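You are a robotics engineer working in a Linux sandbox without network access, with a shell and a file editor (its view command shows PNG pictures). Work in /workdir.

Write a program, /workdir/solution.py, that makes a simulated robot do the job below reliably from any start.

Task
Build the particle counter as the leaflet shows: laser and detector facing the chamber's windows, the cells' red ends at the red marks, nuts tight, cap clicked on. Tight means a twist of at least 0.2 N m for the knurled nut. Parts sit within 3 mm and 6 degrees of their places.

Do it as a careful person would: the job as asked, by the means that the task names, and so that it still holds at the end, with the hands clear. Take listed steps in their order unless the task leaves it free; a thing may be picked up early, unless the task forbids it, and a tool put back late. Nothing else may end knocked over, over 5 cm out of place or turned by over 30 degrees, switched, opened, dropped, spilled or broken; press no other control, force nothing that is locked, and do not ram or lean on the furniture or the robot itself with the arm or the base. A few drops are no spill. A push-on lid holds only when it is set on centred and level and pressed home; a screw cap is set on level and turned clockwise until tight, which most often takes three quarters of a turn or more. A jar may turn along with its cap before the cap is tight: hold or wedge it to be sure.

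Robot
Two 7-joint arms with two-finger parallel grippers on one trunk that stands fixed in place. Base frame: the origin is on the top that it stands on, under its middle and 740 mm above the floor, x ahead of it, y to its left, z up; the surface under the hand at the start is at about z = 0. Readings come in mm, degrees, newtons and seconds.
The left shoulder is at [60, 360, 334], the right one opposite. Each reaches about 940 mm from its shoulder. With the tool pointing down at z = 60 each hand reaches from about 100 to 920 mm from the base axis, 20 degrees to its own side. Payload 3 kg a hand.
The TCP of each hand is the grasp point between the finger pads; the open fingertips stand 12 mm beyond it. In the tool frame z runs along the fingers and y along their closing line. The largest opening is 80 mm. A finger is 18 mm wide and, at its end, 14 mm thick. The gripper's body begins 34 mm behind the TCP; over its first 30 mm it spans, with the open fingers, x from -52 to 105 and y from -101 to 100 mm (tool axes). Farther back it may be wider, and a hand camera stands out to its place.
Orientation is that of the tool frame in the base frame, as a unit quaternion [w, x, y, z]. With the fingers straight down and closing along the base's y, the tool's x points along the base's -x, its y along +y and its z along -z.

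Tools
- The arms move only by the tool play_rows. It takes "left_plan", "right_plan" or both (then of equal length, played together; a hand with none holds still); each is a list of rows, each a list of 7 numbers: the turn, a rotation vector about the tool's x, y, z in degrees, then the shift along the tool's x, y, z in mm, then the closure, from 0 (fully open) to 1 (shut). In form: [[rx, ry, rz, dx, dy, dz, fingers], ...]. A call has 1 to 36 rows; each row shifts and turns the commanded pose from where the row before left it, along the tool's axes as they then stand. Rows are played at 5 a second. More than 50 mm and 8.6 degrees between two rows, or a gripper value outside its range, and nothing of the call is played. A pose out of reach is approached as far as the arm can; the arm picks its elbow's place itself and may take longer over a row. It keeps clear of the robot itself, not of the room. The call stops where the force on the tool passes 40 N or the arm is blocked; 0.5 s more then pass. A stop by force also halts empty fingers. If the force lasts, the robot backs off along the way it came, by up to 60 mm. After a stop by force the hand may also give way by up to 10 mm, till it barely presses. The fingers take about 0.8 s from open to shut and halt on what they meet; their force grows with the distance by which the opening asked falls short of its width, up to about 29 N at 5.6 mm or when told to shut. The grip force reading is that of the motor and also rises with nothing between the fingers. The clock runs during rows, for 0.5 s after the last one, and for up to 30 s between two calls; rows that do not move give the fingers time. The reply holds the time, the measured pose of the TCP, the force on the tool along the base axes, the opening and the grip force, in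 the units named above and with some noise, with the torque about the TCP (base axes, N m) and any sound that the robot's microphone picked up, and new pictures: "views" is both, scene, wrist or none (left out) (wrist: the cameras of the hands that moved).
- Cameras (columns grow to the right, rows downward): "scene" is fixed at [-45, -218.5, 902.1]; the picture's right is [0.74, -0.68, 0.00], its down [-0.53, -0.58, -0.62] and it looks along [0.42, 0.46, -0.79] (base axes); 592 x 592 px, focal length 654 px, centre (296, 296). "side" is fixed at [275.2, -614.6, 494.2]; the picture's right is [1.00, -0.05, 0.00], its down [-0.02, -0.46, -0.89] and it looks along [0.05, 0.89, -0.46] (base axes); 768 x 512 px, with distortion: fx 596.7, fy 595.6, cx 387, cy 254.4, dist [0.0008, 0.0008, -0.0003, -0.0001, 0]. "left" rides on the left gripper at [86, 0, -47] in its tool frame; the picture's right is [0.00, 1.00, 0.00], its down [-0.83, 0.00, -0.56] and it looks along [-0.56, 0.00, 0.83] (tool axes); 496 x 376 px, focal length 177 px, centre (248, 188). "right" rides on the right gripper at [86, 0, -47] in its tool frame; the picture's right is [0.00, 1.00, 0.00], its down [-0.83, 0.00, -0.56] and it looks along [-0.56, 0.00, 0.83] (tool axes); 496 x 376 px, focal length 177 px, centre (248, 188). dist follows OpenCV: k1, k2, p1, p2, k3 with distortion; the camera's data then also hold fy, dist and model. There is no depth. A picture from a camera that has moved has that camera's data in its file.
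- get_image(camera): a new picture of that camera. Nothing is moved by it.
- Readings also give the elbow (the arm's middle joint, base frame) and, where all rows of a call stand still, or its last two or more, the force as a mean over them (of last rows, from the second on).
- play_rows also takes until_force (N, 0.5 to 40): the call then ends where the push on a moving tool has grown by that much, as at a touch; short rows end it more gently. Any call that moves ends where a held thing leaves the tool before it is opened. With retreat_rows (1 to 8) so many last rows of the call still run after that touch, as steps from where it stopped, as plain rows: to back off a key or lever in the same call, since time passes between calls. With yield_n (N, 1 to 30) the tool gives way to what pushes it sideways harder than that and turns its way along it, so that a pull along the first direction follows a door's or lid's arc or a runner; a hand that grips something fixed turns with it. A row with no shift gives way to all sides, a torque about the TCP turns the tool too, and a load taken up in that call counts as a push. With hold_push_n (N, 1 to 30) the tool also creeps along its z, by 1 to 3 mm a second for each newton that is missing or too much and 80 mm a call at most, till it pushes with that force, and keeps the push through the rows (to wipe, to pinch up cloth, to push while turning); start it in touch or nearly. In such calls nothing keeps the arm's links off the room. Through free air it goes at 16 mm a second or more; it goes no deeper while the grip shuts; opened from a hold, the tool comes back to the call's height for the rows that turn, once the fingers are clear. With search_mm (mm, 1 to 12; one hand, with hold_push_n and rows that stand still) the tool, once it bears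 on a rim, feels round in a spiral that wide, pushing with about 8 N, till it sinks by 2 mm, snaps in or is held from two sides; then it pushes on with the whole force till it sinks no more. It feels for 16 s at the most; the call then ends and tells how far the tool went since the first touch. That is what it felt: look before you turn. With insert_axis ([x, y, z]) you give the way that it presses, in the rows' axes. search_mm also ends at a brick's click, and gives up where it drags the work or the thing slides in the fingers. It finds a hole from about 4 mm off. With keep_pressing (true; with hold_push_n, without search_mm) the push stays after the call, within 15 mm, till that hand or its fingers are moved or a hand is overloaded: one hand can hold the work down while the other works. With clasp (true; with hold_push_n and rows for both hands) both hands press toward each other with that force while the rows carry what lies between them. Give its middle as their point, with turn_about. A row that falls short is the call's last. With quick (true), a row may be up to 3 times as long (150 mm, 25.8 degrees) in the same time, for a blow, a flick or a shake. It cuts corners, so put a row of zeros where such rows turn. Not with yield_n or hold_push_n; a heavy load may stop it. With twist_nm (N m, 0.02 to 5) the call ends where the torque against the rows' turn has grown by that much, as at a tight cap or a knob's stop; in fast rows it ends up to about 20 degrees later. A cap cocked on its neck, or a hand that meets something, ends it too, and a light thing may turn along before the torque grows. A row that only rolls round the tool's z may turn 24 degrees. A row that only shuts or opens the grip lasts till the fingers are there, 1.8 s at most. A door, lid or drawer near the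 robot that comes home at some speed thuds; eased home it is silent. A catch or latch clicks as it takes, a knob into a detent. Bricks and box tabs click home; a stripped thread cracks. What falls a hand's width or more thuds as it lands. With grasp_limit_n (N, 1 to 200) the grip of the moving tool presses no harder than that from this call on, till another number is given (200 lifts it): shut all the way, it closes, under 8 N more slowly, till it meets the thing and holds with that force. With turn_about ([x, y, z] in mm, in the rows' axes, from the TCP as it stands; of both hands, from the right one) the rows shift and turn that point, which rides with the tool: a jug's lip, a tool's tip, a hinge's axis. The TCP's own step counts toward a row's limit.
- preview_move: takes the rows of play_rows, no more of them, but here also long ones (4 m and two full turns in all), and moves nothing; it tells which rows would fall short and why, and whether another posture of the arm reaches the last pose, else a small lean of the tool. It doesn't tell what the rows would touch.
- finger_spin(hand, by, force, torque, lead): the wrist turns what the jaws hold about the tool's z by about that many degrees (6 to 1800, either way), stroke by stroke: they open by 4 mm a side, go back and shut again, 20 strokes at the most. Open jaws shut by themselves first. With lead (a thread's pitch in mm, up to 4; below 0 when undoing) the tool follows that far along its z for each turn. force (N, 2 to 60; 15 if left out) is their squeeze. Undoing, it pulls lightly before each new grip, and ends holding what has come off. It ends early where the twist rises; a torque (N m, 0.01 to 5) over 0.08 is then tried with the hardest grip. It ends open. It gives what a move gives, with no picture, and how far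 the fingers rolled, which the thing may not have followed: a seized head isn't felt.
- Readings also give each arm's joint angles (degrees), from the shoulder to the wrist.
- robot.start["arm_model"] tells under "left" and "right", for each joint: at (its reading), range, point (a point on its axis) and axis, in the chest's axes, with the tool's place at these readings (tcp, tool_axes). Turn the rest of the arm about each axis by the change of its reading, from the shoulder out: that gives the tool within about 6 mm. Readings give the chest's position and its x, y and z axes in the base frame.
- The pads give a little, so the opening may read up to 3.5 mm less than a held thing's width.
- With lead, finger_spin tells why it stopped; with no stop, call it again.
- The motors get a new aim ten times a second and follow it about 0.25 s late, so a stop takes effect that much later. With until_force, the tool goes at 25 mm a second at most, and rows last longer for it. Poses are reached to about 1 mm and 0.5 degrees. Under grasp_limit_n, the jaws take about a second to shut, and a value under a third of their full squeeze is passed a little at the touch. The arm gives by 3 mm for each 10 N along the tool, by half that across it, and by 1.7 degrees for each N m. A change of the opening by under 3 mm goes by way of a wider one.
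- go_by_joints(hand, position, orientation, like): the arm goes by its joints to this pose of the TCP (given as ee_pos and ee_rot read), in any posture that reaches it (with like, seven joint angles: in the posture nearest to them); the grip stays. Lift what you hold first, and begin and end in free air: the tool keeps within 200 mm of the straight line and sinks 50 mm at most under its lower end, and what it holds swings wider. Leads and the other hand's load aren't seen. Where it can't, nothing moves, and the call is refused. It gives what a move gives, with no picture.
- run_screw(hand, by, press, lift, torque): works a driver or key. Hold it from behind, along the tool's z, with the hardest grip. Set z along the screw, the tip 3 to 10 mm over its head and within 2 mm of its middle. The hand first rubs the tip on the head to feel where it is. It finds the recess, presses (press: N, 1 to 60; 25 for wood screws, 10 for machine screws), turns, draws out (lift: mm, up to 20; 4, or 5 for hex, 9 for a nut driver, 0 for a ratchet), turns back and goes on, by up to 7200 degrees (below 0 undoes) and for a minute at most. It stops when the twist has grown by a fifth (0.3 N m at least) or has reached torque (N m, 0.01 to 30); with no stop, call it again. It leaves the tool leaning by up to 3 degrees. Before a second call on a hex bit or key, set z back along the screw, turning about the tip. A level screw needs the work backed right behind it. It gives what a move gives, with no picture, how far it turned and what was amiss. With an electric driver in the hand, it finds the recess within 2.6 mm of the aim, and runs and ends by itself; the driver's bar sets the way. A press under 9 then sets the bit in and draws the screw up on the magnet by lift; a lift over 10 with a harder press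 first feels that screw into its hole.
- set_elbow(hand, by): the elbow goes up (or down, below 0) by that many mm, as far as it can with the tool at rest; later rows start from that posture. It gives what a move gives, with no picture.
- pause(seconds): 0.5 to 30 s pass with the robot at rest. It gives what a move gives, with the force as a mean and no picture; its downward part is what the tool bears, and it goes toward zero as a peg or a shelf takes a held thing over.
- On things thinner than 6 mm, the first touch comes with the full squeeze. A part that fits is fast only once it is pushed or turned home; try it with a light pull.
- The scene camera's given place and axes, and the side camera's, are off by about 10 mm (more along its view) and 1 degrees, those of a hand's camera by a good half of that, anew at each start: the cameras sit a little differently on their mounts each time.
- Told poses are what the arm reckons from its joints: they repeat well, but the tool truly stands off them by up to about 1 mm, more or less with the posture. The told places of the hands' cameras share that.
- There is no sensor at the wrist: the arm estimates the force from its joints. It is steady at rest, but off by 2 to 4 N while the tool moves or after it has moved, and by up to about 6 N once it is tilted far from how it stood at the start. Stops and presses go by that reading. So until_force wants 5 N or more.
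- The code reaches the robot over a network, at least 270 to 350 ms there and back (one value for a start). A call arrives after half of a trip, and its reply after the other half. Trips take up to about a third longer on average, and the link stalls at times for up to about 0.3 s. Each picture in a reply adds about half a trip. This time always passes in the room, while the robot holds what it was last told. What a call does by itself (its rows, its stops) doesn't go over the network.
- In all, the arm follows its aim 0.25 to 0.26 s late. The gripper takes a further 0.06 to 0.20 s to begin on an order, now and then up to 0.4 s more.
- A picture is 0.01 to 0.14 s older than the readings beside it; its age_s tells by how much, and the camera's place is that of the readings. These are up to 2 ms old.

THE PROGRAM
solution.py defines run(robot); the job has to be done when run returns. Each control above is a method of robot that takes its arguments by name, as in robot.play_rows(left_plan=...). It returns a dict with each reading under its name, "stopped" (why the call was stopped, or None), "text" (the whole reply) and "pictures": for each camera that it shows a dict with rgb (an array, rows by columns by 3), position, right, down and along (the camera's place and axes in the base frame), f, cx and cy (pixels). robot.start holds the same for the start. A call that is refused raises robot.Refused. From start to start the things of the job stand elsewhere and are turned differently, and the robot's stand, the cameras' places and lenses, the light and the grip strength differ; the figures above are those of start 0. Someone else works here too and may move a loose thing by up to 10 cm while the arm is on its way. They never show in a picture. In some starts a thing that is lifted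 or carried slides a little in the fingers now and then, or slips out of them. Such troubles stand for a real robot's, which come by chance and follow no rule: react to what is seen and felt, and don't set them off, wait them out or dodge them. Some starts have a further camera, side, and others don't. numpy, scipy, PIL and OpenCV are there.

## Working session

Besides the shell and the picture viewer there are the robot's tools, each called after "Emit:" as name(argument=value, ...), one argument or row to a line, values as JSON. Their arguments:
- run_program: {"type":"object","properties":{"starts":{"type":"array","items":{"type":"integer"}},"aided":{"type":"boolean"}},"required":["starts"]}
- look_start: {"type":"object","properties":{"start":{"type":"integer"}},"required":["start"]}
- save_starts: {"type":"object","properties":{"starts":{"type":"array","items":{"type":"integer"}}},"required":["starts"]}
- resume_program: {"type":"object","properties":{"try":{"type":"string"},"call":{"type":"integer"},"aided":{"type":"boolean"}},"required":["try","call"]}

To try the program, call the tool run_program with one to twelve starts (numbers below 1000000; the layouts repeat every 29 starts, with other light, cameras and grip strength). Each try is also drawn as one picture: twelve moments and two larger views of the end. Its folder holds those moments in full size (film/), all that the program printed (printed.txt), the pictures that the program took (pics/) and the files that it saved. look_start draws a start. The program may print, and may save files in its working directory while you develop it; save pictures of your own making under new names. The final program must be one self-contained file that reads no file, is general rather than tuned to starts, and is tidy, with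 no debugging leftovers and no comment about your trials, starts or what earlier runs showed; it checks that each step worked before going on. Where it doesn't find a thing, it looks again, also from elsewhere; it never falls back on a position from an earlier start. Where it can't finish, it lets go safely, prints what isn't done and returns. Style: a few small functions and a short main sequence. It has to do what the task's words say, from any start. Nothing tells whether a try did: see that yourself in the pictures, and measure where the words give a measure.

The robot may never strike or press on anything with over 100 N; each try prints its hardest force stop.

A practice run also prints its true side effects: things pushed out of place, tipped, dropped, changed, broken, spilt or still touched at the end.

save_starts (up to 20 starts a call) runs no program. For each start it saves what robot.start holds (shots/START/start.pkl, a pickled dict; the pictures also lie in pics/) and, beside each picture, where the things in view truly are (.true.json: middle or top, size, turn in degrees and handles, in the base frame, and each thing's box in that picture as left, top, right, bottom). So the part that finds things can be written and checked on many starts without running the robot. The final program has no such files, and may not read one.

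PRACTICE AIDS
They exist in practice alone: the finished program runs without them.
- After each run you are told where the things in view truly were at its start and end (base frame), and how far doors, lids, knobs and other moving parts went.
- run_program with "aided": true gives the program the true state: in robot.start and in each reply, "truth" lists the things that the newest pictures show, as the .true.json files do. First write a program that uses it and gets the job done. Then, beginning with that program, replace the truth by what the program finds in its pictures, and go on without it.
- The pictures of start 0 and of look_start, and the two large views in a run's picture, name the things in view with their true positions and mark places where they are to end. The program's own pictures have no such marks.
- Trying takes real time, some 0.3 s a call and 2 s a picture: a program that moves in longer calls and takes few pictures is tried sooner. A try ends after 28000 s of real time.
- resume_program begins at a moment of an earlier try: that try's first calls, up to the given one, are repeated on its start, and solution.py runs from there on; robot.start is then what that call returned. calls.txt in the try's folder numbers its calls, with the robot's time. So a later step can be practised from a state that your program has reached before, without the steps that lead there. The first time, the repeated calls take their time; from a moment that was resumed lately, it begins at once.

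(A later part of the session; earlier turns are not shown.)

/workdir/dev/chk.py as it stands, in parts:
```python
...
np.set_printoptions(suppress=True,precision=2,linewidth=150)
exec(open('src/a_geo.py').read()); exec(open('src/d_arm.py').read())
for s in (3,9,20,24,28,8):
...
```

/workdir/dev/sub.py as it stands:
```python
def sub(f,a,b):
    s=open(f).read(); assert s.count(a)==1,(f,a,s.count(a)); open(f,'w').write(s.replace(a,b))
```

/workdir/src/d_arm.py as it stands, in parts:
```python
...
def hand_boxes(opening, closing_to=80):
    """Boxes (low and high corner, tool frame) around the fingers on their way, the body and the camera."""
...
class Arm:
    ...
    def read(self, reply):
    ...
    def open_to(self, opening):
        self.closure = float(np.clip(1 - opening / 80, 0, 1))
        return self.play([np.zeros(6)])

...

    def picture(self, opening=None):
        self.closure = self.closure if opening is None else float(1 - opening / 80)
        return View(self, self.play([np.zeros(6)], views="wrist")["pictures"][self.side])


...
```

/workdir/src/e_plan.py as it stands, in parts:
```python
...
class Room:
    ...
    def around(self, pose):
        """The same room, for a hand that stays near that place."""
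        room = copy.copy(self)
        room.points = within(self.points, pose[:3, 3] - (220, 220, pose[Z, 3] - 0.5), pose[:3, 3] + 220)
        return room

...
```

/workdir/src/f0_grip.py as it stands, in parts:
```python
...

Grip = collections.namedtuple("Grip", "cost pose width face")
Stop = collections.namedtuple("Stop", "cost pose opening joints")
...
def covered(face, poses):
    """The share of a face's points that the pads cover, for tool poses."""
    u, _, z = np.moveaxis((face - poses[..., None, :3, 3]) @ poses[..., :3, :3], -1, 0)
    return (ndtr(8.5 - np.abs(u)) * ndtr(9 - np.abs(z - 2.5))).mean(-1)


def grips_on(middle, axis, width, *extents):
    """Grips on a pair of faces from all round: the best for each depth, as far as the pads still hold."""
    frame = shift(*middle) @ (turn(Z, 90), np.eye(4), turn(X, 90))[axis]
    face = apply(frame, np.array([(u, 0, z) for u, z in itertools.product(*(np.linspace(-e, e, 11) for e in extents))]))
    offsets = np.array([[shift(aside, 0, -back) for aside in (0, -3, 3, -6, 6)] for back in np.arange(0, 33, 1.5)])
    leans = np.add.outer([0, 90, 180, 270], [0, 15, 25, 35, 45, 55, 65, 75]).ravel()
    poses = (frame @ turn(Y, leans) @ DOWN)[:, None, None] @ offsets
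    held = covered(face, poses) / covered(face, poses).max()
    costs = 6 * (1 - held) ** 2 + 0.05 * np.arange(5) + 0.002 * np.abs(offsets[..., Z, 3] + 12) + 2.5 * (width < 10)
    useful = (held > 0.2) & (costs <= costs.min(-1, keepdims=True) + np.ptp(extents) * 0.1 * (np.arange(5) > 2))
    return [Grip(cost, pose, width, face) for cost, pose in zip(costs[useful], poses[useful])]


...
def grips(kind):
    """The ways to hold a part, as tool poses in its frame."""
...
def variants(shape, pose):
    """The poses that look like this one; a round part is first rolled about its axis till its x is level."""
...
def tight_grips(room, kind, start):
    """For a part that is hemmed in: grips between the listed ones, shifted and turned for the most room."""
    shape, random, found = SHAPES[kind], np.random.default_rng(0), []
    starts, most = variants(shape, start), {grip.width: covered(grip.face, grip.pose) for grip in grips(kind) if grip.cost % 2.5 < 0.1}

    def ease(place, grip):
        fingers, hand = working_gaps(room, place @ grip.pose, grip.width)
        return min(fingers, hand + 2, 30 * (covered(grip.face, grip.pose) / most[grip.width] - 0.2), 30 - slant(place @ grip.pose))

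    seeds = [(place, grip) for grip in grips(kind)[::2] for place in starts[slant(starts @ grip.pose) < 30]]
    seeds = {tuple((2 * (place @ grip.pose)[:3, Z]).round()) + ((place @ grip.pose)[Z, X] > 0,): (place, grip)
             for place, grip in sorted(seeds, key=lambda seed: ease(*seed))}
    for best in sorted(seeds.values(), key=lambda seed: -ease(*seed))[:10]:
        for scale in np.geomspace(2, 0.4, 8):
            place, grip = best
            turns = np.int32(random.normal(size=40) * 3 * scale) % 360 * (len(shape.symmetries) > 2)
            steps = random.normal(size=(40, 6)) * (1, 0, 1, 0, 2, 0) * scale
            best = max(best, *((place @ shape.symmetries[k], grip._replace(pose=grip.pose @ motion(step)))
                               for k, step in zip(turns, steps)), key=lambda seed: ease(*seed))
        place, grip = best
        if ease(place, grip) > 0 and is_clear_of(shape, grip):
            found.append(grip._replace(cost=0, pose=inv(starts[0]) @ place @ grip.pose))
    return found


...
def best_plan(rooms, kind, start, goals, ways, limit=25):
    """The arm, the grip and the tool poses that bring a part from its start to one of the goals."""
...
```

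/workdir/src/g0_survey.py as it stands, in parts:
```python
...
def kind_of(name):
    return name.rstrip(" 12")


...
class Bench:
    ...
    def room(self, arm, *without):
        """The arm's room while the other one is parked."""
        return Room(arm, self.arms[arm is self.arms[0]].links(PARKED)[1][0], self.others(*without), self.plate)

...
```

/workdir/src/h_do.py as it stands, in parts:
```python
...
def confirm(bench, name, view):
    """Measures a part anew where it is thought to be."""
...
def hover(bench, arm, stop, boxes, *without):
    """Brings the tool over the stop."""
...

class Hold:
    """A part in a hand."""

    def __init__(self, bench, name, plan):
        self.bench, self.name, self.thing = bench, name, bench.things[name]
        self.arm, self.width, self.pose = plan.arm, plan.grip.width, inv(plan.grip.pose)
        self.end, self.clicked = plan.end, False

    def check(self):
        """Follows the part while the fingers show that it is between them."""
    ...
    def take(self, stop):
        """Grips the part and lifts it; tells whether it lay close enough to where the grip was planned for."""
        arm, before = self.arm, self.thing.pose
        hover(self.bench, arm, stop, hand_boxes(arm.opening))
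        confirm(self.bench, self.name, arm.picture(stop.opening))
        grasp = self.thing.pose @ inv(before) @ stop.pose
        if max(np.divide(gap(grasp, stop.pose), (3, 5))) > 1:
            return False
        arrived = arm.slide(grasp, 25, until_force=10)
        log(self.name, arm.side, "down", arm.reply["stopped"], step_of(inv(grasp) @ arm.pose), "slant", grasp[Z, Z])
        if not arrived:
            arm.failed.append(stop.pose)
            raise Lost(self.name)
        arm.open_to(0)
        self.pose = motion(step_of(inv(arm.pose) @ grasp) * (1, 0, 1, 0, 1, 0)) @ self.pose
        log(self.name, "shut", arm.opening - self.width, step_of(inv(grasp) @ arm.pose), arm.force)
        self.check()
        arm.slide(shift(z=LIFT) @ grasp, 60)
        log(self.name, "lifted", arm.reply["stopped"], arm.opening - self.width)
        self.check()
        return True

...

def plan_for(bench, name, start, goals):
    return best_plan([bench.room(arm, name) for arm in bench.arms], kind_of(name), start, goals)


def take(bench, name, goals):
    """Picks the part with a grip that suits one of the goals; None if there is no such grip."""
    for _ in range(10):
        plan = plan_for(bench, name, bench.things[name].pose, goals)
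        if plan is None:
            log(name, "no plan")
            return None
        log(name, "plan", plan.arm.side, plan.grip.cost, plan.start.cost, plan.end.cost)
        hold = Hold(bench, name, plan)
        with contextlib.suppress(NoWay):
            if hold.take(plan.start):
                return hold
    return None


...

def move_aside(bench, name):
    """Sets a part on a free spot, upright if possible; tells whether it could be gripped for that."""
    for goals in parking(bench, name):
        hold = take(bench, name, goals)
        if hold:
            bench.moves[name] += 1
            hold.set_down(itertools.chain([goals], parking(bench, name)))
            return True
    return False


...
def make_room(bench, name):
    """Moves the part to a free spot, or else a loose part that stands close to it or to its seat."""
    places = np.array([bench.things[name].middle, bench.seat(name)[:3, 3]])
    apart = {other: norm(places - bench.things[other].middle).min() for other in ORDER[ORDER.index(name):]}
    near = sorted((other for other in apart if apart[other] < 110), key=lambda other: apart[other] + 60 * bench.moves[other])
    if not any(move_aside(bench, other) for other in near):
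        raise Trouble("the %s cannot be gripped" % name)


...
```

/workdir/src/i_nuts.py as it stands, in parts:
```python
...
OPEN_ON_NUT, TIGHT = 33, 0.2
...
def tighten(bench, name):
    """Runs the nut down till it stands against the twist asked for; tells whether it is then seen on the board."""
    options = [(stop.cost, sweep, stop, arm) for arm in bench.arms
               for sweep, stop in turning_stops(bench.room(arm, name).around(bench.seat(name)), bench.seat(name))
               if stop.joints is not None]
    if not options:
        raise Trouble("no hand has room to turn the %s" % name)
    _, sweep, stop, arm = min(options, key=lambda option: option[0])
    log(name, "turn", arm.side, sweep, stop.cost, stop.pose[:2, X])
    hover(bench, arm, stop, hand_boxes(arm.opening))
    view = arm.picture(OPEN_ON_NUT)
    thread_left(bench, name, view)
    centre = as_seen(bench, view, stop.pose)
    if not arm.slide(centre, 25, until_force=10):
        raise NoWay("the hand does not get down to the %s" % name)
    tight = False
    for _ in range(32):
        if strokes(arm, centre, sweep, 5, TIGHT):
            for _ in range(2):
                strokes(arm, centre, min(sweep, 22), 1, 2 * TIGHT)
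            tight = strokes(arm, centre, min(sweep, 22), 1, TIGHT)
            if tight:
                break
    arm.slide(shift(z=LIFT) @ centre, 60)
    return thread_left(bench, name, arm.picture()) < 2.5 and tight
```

```bash
cd /workdir && nproc && free -g | head -2 && cat dev/sub.py && cat > /tmp/e1.py <<'EOF'
exec(open('/workdir/dev/sub.py').read())
sub('src/h_do.py','''def plan_for(bench, name, start, goals):
    return best_plan([bench.room(arm, name) for arm in bench.arms], kind_of(name), start, goals)


def take(bench, name, goals):
''','''def plan_for(bench, name, start, goals, hemmed_in=False):
    rooms, kind = [bench.room(arm, name) for arm in bench.arms], kind_of(name)
    return best_plan(rooms, kind, start, goals, tight_grips(rooms[0].around(start), kind, start) if hemmed_in else grips(kind))


def take(bench, name, goals, hemmed_in=False):
''')
sub('src/h_do.py','plan = plan_for(bench, name, bench.things[name].pose, goals)','plan = plan_for(bench, name, bench.things[name].pose, goals, hemmed_in)')
sub('src/h_do.py','def move_aside(bench, name):','def move_aside(bench, name, hemmed_in=False):')
sub('src/h_do.py','''        hold = take(bench, name, goals)
        if hold:
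            bench.moves''','''        hold = take(bench, name, goals, hemmed_in)
        if hold:
            bench.moves''')
sub('src/h_do.py','''    if not any(move_aside(bench, other) for other in near):''','''    if not any(move_aside(bench, other) for other in near) and not move_aside(bench, name, hemmed_in=True):''')
sub('src/f0_grip.py','Grip = collections.namedtuple("Grip", "cost pose width face")','Grip = collections.namedtuple("Grip", "cost pose width face most")')
sub('src/f0_grip.py','''    held = covered(face, poses) / covered(face, poses).max()
''','''    most = covered(face, poses).max()
    held = covered(face, poses) / most
''')
sub('src/f0_grip.py','return [Grip(cost, pose, width, face) for','return [Grip(cost, pose, width, face, most) for')
sub('src/f0_grip.py','''    starts, most = variants(shape, start), {grip.width: covered(grip.face, grip.pose) for grip in grips(kind) if grip.cost % 2.5 < 0.1}
''','''    starts = variants(shape, start)
''')
sub('src/f0_grip.py','/ most[grip.width] - 0.2)','/ grip.most - 0.2)')
EOF
python /tmp/e1.py; cat dev/why.py dev/top.py dev/t50.py
```

```text
2
               total        used        free      shared  buff/cache   available
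Mem:               3           0           3           0           0           3
def sub(f,a,b):
    s=open(f).read(); assert s.count(a)==1,(f,a,s.count(a)); open(f,'w').write(s.replace(a,b))
__name__='x'; exec(open('/workdir/dev/dry.py').read())
import collections
for a in sys.argv[1:]:
    lay,name=a.split(':'); name=name.replace('_',' '); b=world([k for k in LAYOUTS if k[:2]==lay][0])
    if os.path.exists(f'/workdir/dev/stuck_{lay}.pkl'):
        for k,p in pickle.load(open(f'/workdir/dev/stuck_{lay}.pkl','rb')).items(): b.things[k].pose=p
    th=b.things[name]; kind=kind_of(name); print(a,th.middle,'yaw %.0f'%step_of(th.pose)[5],'plate',b.plate.pose[:2,3],'leaflet',b.things['leaflet'].pose[:2,3],'near',[(k,int(norm(apply(t.pose,t.shape.points)-th.middle).min())) for k,t in b.things.items() if t is not th and norm(apply(t.pose,t.shape.points)-th.middle).min()<110])
    R=[]
    rooms=[b.room(arm,name) for arm in b.arms]; here=rooms[0].around(th.pose)
    for g in grips(kind):
        for p in all_variants(kind,[th.pose])@g.pose:
            sl=slant(p)
            if sl<30:
                gaps=here.hand_gaps(shift(z=-1.2)@p,hand_boxes(g.width+5,g.width)); R.append((min(gaps[:6].min(),gaps.min()+3),gaps.argmin(),g.cost,sl,g.width,p))
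    ok=[r for r in R if r[0]>.3]; print('  poses',len(R),'hand ok',len(ok),'best gaps',[(round(float(r[0]),1),int(r[1]),round(float(r[2]),1),round(float(r[3]),1)) for r in sorted(R,key=lambda r:-r[0])[:3]])
    for room in rooms:
        O=[]
        for r in sorted(ok,key=lambda r:r[2]+r[3])[:400:max(1,min(len(ok),400)//60)]:
            o=[]
            for p in (r[5],shift(z=LIFT)@r[5]):
                J=room.arm.postures(p)
                if not len(J): o.append(None); continue
                G=room.arm_gaps(J); S=room.arm.strain(J); k=np.argmax(np.minimum(G,10)-S/2); sp=room.arm.links(J[k])[1]
                o.append((G[k],S[k],sphere_gaps(sp[:,FAR_END],sp[:,NEAR_END])[0]-6,J[k]))
            if None not in o: O.append((min(o[0][0],o[1][0]),max(o[0][1],o[1][1]),min(o[0][2],o[1][2]),r[2],r[3],r[4],r[0],room.hand_gap(shift(z=LIFT)@r[5],hand_boxes(40)),o[0][3]))
        print('  ',room.arm.side,'ik',len(O))
        for o in sorted(O,key=lambda o:-min(o[0],5)+(o[1]+o[3]+o[4])/3)[:3]: print('      armgap %.0f strain %.1f self %.0f grip %.1f slant %.1f w %.0f handgap %.1f liftgap %.1f'%o[:8],o[8].round())
__name__='x'; exec(open('/workdir/dev/dry.py').read())
ims=[]
for a in sys.argv[1:]:
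    lay,name=a.split(':'); b=world([k for k in LAYOUTS if k[:2]==lay][0])
    if os.path.exists(f'/workdir/dev/stuck_{lay}.pkl'):
        for k,p in pickle.load(open(f'/workdir/dev/stuck_{lay}.pkl','rb')).items(): b.things[k].pose=p
    c=b.things[name].middle; im=np.full((500,500,3),255,'u1'); s=1.2
    px=lambda P:np.int32(np.c_[250-(P[:,1]-c[1])*s,250-(P[:,0]-c[0])*s])
    for k,t in b.things.items():
        P=apply(t.pose,t.shape.points); P=P[np.argsort(P[:,2])]; P=P[P[:,2]<200]; q=px(P); ok=((q>=0)&(q<500)).all(1)
        im[q[ok,1],q[ok,0]]=np.c_[np.clip(P[ok,2]*5,0,255),0*P[ok,2]+150*(k==name),np.clip(255-P[ok,2]*5,0,255)]
        cv2.putText(im,k,tuple(px(t.middle[None])[0].tolist()),0,.4,(0,0,0))
    for y in (360,-360): cv2.circle(im,tuple(px(np.array([[60,y]]))[0].tolist()),int(103.5*s),(0,160,0))
    cv2.putText(im,a,(4,16),0,.5,(0,0,0)); ims.append(im)
out(ims,3)
__name__='x'; exec(open('/workdir/dev/dry.py').read())
for lay,name in (('04','spacer 2'),('07','spacer 1'),('13','cell 2')):
  b=world([k for k in LAYOUTS if k[:2]==lay][0])
  for k,p in pickle.load(open(f'/workdir/dev/stuck_{lay}.pkl','rb')).items(): b.things[k].pose=p
  th=b.things[name]; rooms=[b.room(a,name) for a in b.arms]; here=rooms[0].around(th.pose); t0=time.process_time()
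  G=tight_grips(here,kind_of(name),th.pose); print(lay,len(G),time.process_time()-t0)
  for g in G:
    p=variants(th.shape,th.pose)[0]@g.pose; print('  gaps %.1f %.1f'%working_gaps(here,p,g.width),'z',p[:3,2].round(2),'xz %.2f yz %.2f'%tuple(p[2,:2]),(p[:3,3]-th.middle).round(1),['%.0f'%r.working_posture(p)[0] for r in rooms])
  pl=best_plan(rooms,kind_of(name),th.pose,[b.seat(name)],G); print(pl and (pl.arm.side,pl.start.cost,pl.end.cost))
```

```bash
cd /workdir && grep -n "picture(" src/*.py dev/dry.py dev/off.py; cat > /tmp/e2.py <<'EOF'
exec(open('/workdir/dev/sub.py').read())
sub('src/h_do.py','''class Hold:
''','''def approach(bench, arm, stop):
    """Brings the empty hand over the stop, and gives its picture from there."""
    arm.open_to(stop.opening)
    hover(bench, arm, stop, hand_boxes(stop.opening))
    return arm.picture()


class Hold:
''')
sub('src/h_do.py','''        hover(self.bench, arm, stop, hand_boxes(arm.opening))
        confirm(self.bench, self.name, arm.picture(stop.opening))
''','''        confirm(self.bench, self.name, approach(self.bench, arm, stop))
''')
sub('src/i_nuts.py','''    hover(bench, arm, stop, hand_boxes(arm.opening))
    view = arm.picture(OPEN_ON_NUT)
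''','''    view = approach(bench, arm, stop)
''')
sub('src/d_arm.py','''    def picture(self, opening=None):
        self.closure = self.closure if opening is None else float(1 - opening / 80)
''','''    def picture(self):
''')
EOF
python /tmp/e2.py; ./mk.sh dev/logger.py; rm -f v/s.png; python dev/top.py "07:spacer 1"; timeout 550 python dev/dry.py 04 13
```

```text
src/d_arm.py:170:    def picture(self, opening=None):
src/g0_survey.py:44:                return [arm.picture()]
src/h_do.py:56:        confirm(self.bench, self.name, arm.picture(stop.opening))
src/h_do.py:76:        view, others = self.arm.picture(), self.bench.others(self.name)
src/h_do.py:136:        confirm(self.bench, self.name, self.arm.picture())
src/i_nuts.py:53:    view = arm.picture(OPEN_ON_NUT)
src/i_nuts.py:67:    return thread_left(bench, name, arm.picture()) < 2.5 and tight
dev/dry.py:25:def picture(s,opening=None):
1919 solution.py
04_33 208s 80: ASIDE jet [350, 125] | CELL 1 NO PLAN | ASIDE cell 1 [290, -55] lying | cell 2 r 2+2+8 | SPACER 2 NO PLAN | spacer 2 l 0+11+4 | ASIDE spacer 2 [230, 645]
13_13 449s 82: JET NO PLAN | ASIDE jet [430, -225] lying | JET NO PLAN | ASIDE jet [430, -225] lying | jet l 2+1+8 | CELL 2 NO PLAN | ASIDE spacer 1 [230, -105] | CELL 2 NO PLAN | cell 2 l 0+11+0 | ASIDE cell 2 [350, -265] lying | detour 3 0s | detour 3 0s
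```

View /workdir/v/s.png

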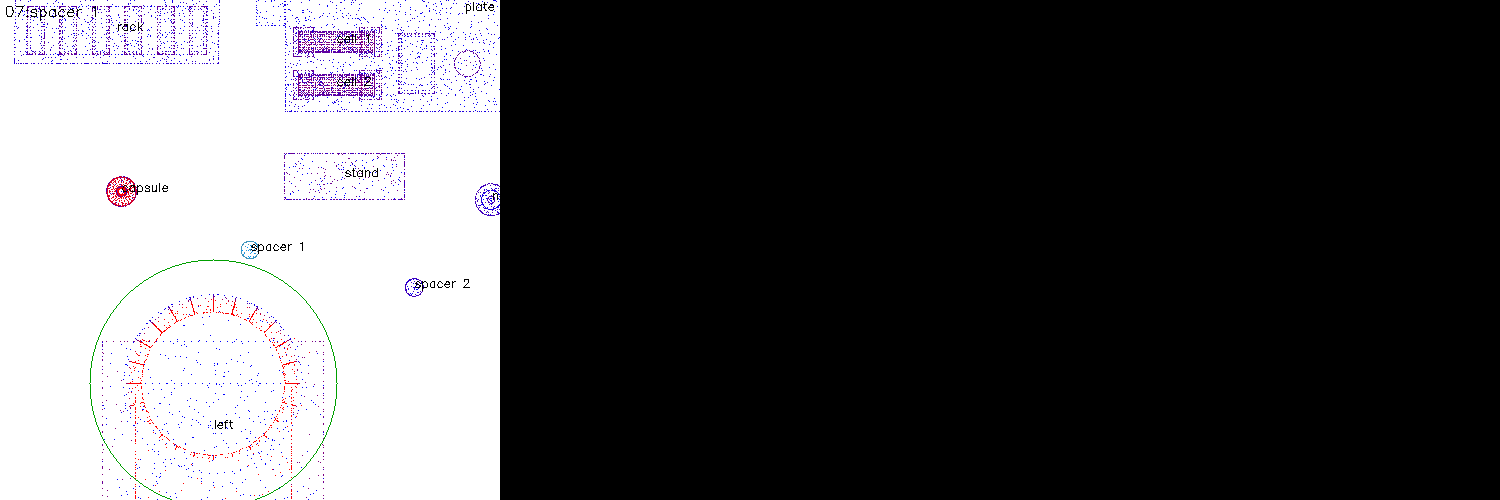

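Emit:
run_program(
  starts=[91,100,102,104],
)

```text
start 91: the program ran to its end; ended at 1628 s after 662 calls; force stops 0; side effects: none; picture: runs/034_start91/film.png
truly, at the start (base frame, mm): focusing lens middle [339.0, 689.0, 31.0], turned -88.0 degrees; aperture plate middle [341.0, 635.0, 31.0], turned -88.0 degrees; shaping lens middle [342.0, 581.0, 31.0], turned -88.0 degrees; beam stop middle [339.0, 716.0, 31.0], turned -88.0 degrees; collecting lens middle [342.0, 608.0, 31.0], turned -88.0 degrees; detector plate middle [340.0, 662.0, 31.0], turned -88.0 degrees; laser module middle [215.0, 558.0, 18.0], turned 171.0 degrees; scattering chamber middle [172.0, 638.0, 23.0], turned -149.0 degrees; sheath sleeve middle [525.0, 682.0, 12.0], turned -139.0 degrees; sample jet middle [334.0, 369.0, 28.0], turned 5.0 degrees; exhaust capsule middle [278.0, 568.0, 28.0], turned -156.0 degrees; air pump middle [536.0, 49.0, 22.0], turned -50.0 degrees; battery cell middle [81.0, 169.0, 9.0], turned -105.0 degrees; battery cell middle [314.0, 49.0, 9.0], turned 71.0 degrees; spacer sleeve middle [158.0, 433.0, 7.0], turned -63.0 degrees; spacer sleeve middle [212.0, 165.0, 7.0], turned -22.0 degrees
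truly, at the end (base frame, mm): focusing lens middle [420.0, 428.0, 29.0], turned -90.0 degrees; aperture plate middle [420.0, 406.0, 29.0], turned -89.0 degrees; shaping lens middle [420.0, 384.0, 29.0], turned -90.0 degrees; beam stop middle [420.0, 294.0, 29.0], turned -90.0 degrees; collecting lens middle [420.0, 268.0, 29.0], turned -90.0 degrees; detector plate middle [420.0, 238.0, 29.0], turned -90.0 degrees; laser module middle [420.0, 464.0, 26.0], turned -90.0 degrees; scattering chamber middle [420.0, 339.0, 31.0], turned -90.0 degrees; sheath sleeve middle [419.0, 339.0, 54.0], turned -145.0 degrees; sample jet middle [419.0, 338.0, 71.0], turned -43.0 degrees; exhaust capsule middle [327.0, 348.0, 36.0], turned -156.0 degrees; air pump middle [327.0, 390.0, 30.0], turned -90.0 degrees; battery cell middle [309.0, 458.0, 17.0], turned -90.0 degrees; battery cell middle [345.0, 457.0, 17.0], turned -90.0 degrees; spacer sleeve middle [327.0, 222.0, 15.0], turned -68.0 degrees; spacer sleeve middle [327.0, 298.0, 15.0], turned -98.0 degrees
real 1482 s, cpu 310 s

start 100: the program ran to its end; ended at 1728 s after 700 calls; force stops 0; side effects: none; picture: runs/034_start100/film.png
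truly, at the start (base frame, mm): focusing lens middle [333.0, 319.0, 31.0], turned -87.0 degrees; aperture plate middle [336.0, 265.0, 31.0], turned -87.0 degrees; shaping lens middle [338.0, 211.0, 31.0], turned -87.0 degrees; beam stop middle [332.0, 346.0, 31.0], turned -87.0 degrees; collecting lens middle [337.0, 238.0, 31.0], turned -87.0 degrees; detector plate middle [334.0, 292.0, 31.0], turned -87.0 degrees; laser module middle [120.0, -32.0, 18.0], turned -61.0 degrees; scattering chamber middle [449.0, 452.0, 23.0], turned 86.0 degrees; sheath sleeve middle [136.0, 36.0, 12.0], turned 156.0 degrees; sample jet middle [490.0, -22.0, 8.0], turned 91.0 degrees; exhaust capsule middle [246.0, -22.0, 28.0], turned -38.0 degrees; air pump middle [531.0, -168.0, 22.0], turned 105.0 degrees; battery cell middle [329.0, -213.0, 9.0], turned 49.0 degrees; battery cell middle [226.0, -285.0, 16.0], turned 109.0 degrees; display board middle [450.0, -339.0, 7.0], turned 51.0 degrees; knurled nut middle [194.0, -14.0, 8.0], turned 109.0 degrees
truly, at the end (base frame, mm): focusing lens middle [420.0, 78.0, 29.0], turned -90.0 degrees; aperture plate middle [420.0, 56.0, 29.0], turned -91.0 degrees; shaping lens middle [420.0, 34.0, 29.0], turned -91.0 degrees; beam stop middle [420.0, -56.0, 29.0], turned -89.0 degrees; collecting lens middle [420.0, -82.0, 29.0], turned -89.0 degrees; detector plate middle [420.0, -112.0, 29.0], turned -89.0 degrees; laser module middle [420.0, 115.0, 26.0], turned -90.0 degrees; scattering chamber middle [420.0, -11.0, 31.0], turned -90.0 degrees; sheath sleeve middle [421.0, -11.0, 54.0], turned 81.0 degrees; sample jet middle [421.0, -10.0, 71.0], turned -2.0 degrees; exhaust capsule middle [327.0, -2.0, 36.0], turned -52.0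 degrees; air pump middle [327.0, 40.0, 30.0], turned -90.0 degrees; battery cell middle [346.0, 107.0, 17.0], turned -90.0 degrees; battery cell middle [309.0, 106.0, 17.0], turned -90.0 degrees; display board middle [327.0, -89.0, 28.0], turned -90.0 degrees; knurled nut middle [327.0, -128.0, 31.0], turned 112.0 degrees
real 1778 s, cpu 580 s

start 102: the program ran to its end; ended at 1408 s after 592 calls; force stops 0; side effects: none; picture: runs/034_start102/film.png
truly, at the start (base frame, mm): focusing lens middle [345.0, 397.0, 31.0], turned -89.0 degrees; aperture plate middle [346.0, 343.0, 31.0], turned -89.0 degrees; shaping lens middle [347.0, 289.0, 31.0], turned -89.0 degrees; beam stop middle [345.0, 424.0, 31.0], turned -89.0 degrees; collecting lens middle [346.0, 316.0, 31.0], turned -89.0 degrees; detector plate middle [346.0, 370.0, 31.0], turned -89.0 degrees; laser module middle [160.0, -87.0, 18.0], turned -93.0 degrees; scattering chamber middle [137.0, 164.0, 23.0], turned 113.0 degrees; sheath sleeve middle [238.0, 244.0, 12.0], turned -108.0 degrees; sample jet middle [390.0, 27.0, 28.0], turned 20.0 degrees; exhaust capsule middle [463.0, 355.0, 28.0], turned 33.0 degrees; air pump middle [412.0, -222.0, 22.0], turned 2.0 degrees; battery cell middle [339.0, -319.0, 9.0], turned -116.0 degrees; battery cell middle [283.0, -215.0, 16.0], turned 90.0 degrees; spacer sleeve middle [344.0, -151.0, 7.0], turned 108.0 degrees; spacer sleeve middle [447.0, 242.0, 7.0], turned -68.0 degrees
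truly, at the end (base frame, mm): focusing lens middle [420.0, 128.0, 29.0], turned -89.0 degrees; aperture plate middle [420.0, 106.0, 29.0], turned -89.0 degrees; shaping lens middle [420.0, 84.0, 29.0], turned -90.0 degrees; beam stop middle [420.0, -6.0, 29.0], turned -89.0 degrees; collecting lens middle [420.0, -32.0, 29.0], turned -90.0 degrees; detector plate middle [420.0, -62.0, 29.0], turned -90.0 degrees; laser module middle [420.0, 164.0, 26.0], turned -90.0 degrees; scattering chamber middle [420.0, 39.0, 31.0], turned 90.0 degrees; sheath sleeve middle [420.0, 39.0, 54.0], turned -123.0 degrees; sample jet middle [420.0, 39.0, 71.0], turned 50.0 degrees; exhaust capsule middle [327.0, 48.0, 36.0], turned 3.0 degrees; air pump middle [327.0, 90.0, 30.0], turned -91.0 degrees; battery cell middle [345.0, 157.0, 17.0], turned -90.0 degrees; battery cell middle [309.0, 157.0, 17.0], turned -90.0 degrees; spacer sleeve middle [327.0, -2.0, 15.0], turned 168.0 degrees; spacer sleeve middle [327.0, -78.0, 15.0], turned -113.0 degrees
real 1199 s, cpu 159 s

start 104: the program ran to its end; ended at 486 s after 166 calls; force stops 0; side effects: none; picture: runs/034_start104/film.png
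truly, at the start (base frame, mm): focusing lens middle [307.0, 302.0, 31.0], turned -95.0 degrees; aperture plate middle [303.0, 248.0, 31.0], turned -95.0 degrees; shaping lens middle [298.0, 195.0, 31.0], turned -95.0 degrees; beam stop middle [309.0, 329.0, 31.0], turned -95.0 degrees; collecting lens middle [301.0, 222.0, 31.0], turned -95.0 degrees; detector plate middle [305.0, 275.0, 31.0], turned -95.0 degrees; laser module middle [215.0, -36.0, 18.0], turned -159.0 degrees; scattering chamber middle [210.0, 323.0, 23.0], turned 29.0 degrees; sheath sleeve middle [524.0, 197.0, 12.0], turned -93.0 degrees; sample jet middle [449.0, -110.0, 28.0], turned -4.0 degrees; exhaust capsule middle [413.0, -148.0, 37.0], turned 71.0 degrees; air pump middle [539.0, -322.0, 22.0], turned 64.0 degrees; battery cell middle [363.0, -318.0, 9.0], turned 12.0 degrees; battery cell middle [342.0, -396.0, 9.0], turned 58.0 degrees; spacer sleeve middle [375.0, 195.0, 7.0], turned 154.0 degrees; spacer sleeve middle [270.0, 143.0, 7.0], turned 117.0 degrees
truly, at the end (base frame, mm): focusing lens middle [307.0, 302.0, 31.0], turned -95.0 degrees; aperture plate middle [303.0, 248.0, 31.0], turned -95.0 degrees; shaping lens middle [298.0, 195.0, 31.0], turned -95.0 degrees; beam stop middle [309.0, 329.0, 31.0], turned -95.0 degrees; collecting lens middle [301.0, 222.0, 31.0], turned -95.0 degrees; detector plate middle [305.0, 275.0, 31.0], turned -95.0 degrees; laser module middle [215.0, -36.0, 18.0], turned -159.0 degrees; scattering chamber middle [210.0, 323.0, 23.0], turned 29.0 degrees; sheath sleeve middle [524.0, 197.0, 12.0], turned -93.0 degrees; sample jet middle [450.0, -395.0, 20.0], turned -48.0 degrees; exhaust capsule middle [430.0, -254.0, 28.0],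 turned 11.0 degrees; air pump middle [539.0, -322.0, 22.0], turned 64.0 degrees; battery cell middle [363.0, -318.0, 9.0], turned 12.0 degrees; battery cell middle [342.0, -396.0, 9.0], turned 58.0 degrees; spacer sleeve middle [375.0, 195.0, 7.0], turned 154.0 degrees; spacer sleeve middle [270.0, 143.0, 7.0], turned 117.0 degrees
Not done: chamber, laser, white lens, red lens, blue lens, green lens, purple lens, yellow lens, sleeve, jet, cap, cell 1, cell 2, spacer 1, spacer 2, capsule, pump, board, nut 1, nut 2 (the chamber does not get to its place).
real 479 s, cpu 142 s
```

```bash
cd /workdir; cat dev/L; grep -v surveyed runs/034_start104/log.txt | cut -c1-150 | tail -60
```

```text
#!/bin/sh
# L run from to [grep -v pattern]
awk -v a=$2 -v b=$3 '/^[0-9]/{t=$1} t>=a && t<=b' /workdir/runs/$1/log.txt | uniq | grep -v "lifted None\|commanded pose is now\| seat \[\|${4:-zzzz}" | sed 's/-0\.0\b/0/g; s/\b0\.0\b/0/g' | cut -c1-150
121 found 25
121 jet plan right 0.05 0.29 0.28
162 jet seen 0.60 [-0.1 -0.2 0.0 0.0 -0.0 0.2]
166 jet right down None [-0.2 0.3 0.7 -0.1 -0.0 -0.2] slant -1.00
167 jet shut -0.30 [-0.3 6.6 0.7 -0.4 -0.2 -0.3] [-4.5 14.8 0.3]
169 jet lifted None -0.30
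174 jet in hand 0.23 0.29 0.29 [-0.8 0.2 0.0 0.1 3.0 -0.0]
179 jet lowered F [0.2 0.3 0.2] [-0.8 -0.3 0.9] 
183 jet seen 0.46 [0.4 0.1 0.0 0.0 -0.0 0.3]
183 capsule plan right 0.29 0.06 0.12
202 capsule seen 0.73 [1.2 -0.0 0.0 0.0 -0.0 0.1]
206 capsule right down None [-0.0 -0.0 0.1 -0.1 -0.0 -0.3] slant -1.00
207 capsule shut -0.90 [0.2 -0.1 0.1 -0.1 -0.0 -0.3] [-0.4 -0.7 0.4]
209 capsule lifted None -0.90
212 capsule in hand 0.30 0.53 0.53 [-0.1 -0.0 -0.8 0.0 0.1 -0.0]
218 capsule lowered F [0.6 0.5 -1.8] [-0.9 -0.2 -0.2] 
222 capsule seen 0.95 [-1.5 0.4 -0.0 0.0 -0.0 0.1]
222 chamber plan right 0.40 1.57 1.32
236 chamber seen 0.21 [-0.0 -0.0 -0.0 -0.0 0.0 0.0]
236 chamber TROUBLE Lost chamber
253 chamber located [48.0 48.6] [210.5 323.0 23.0] [-0.0 -0.0 1.0]
253 chamber located [48.0 48.6] [210.5 323.0 23.0] [-0.0 -0.0 1.0]
253 chamber plan right 0.40 1.53 1.18
268 chamber seen 0.22 [-0.0 0.1 -0.0 -0.0 0.0 0.2]
268 chamber TROUBLE Lost chamber
286 chamber located [48.5 49.3] [210.5 322.9 23.0] [-0.0 -0.0 1.0]
286 chamber located [48.5 49.3] [210.5 322.9 23.0] [-0.0 -0.0 1.0]
286 chamber plan right 0.40 1.54 1.18
300 chamber seen 0.22 [-0.3 -0.2 -0.0 0.0 0.0 0.2]
300 chamber TROUBLE Lost chamber
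318 chamber located [48.2 49.2] [210.5 323.0 23.0] [-0.0 -0.0 1.0]
318 chamber located [48.2 49.2] [210.5 323.0 23.0] [-0.0 -0.0 1.0]
318 chamber plan right 0.40 1.55 1.18
332 chamber seen 0.23 [0.0 -0.3 -0.0 -0.0 0.0 0.2]
332 chamber TROUBLE Lost chamber
349 chamber located [50.3 50.7] [210.5 323.0 23.0] [-0.0 -0.0 1.0]
349 chamber located [50.3 50.7] [210.5 323.0 23.0] [-0.0 -0.0 1.0]
349 chamber plan right 0.40 1.53 1.18
363 chamber seen 0.23 [-0.1 -0.1 -0.0 -0.0 0.0 0.3]
363 chamber TROUBLE Lost chamber
380 chamber located [48.2 48.2] [210.7 323.2 23.0] [0.0 -0.0 1.0]
380 chamber located [48.2 48.2] [210.7 323.2 23.0] [0.0 -0.0 1.0]
380 chamber plan right 0.40 1.52 1.18
395 chamber seen 0.23 [-0.0 0.2 -0.0 -0.0 -0.0 0.3]
395 chamber TROUBLE Lost chamber
413 chamber located [49.9 49.9] [210.3 322.8 23.0] [0.0 -0.0 1.0]
413 chamber located [49.9 49.9] [210.3 322.8 23.0] [0.0 -0.0 1.0]
413 chamber plan right 0.40 1.54 1.18
428 chamber seen 0.24 [0.0 -0.6 -0.0 0.0 -0.0 0.3]
428 chamber TROUBLE Lost chamber
445 chamber located [48.2 48.2] [210.5 323.1 23.0] [0.0 -0.0 1.0]
445 chamber located [48.2 48.2] [210.5 323.1 23.0] [0.0 -0.0 1.0]
445 chamber plan right 0.40 1.54 1.18
461 chamber seen 0.24 [-0.3 -0.1 -0.0 0.0 -0.0 0.1]
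461 chamber TROUBLE Lost chamber
478 chamber located [46.8 46.9] [210.4 323.0 23.0] [0.0 -0.0 1.0]
478 chamber located [46.8 46.9] [210.4 323.0 23.0] [0.0 -0.0 1.0]
```

```bash
cd /workdir && for s in 91 100 102; do echo == $s; grep -E "TROUBLE|no plan|SLID|STOPPED|not in the hand|pressed|end " runs/034_start$s/log.txt | cut -c1-140; grep -c refused runs/034_start$s/swings.txt; done
```

```text
== 91
470 yellow lens SLID
496 yellow lens pressed None [0.7 -5.2 -2.6] [-3.6 -2.8 7.2] 
588 cap pressed None [1.1 -0.0 -0.1] [-5.5 2.3 23.2] 
593 cell 1 no plan
616 cell 1 SLID
667 cell 1 pressed it sank and bears again, or is held from [-0.2 3.0 -1.3] [-0.7 1.4 -0.4] 
743 spacer 2 no plan
743 spacer 2 no plan
743 spacer 2 no plan
743 spacer 2 no plan
743 spacer 2 no plan
802 spacer 2 SLID
813 spacer 2 TROUBLE Lost spacer 2
1398 nut 2 SLID
1411 nut 2 pressed it sank and bears again, or is held from [0.1 0.9 1.8] [-0.4 0.7 1.8] 
1
== 100
181 jet end -0.44 True
185 jet no plan
185 jet no plan
185 jet no plan
185 jet no plan
540 jet no plan
540 jet no plan
540 jet no plan
540 jet no plan
540 jet no plan
652 cap pressed None [1.2 0.8 -0.8] [-1.7 -1.3 21.8] 
697 cell 2 no plan
697 cell 2 no plan
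697 cell 2 no plan
697 cell 2 no plan
697 cell 2 no plan
697 cell 2 no plan
697 cell 2 no plan
697 cell 2 no plan
697 cell 2 no plan
750 spacer 1 SLID
762 cell 2 no plan
762 cell 2 no plan
762 cell 2 no plan
762 cell 2 no plan
762 cell 2 no plan
762 cell 2 no plan
762 cell 2 no plan
762 cell 2 no plan
762 cell 2 no plan
0
== 102
735 pump pressed it sank and bears again, or is held from [-0.1 -0.7 -0.2] [0.3 0.3 1.2] 
0
```

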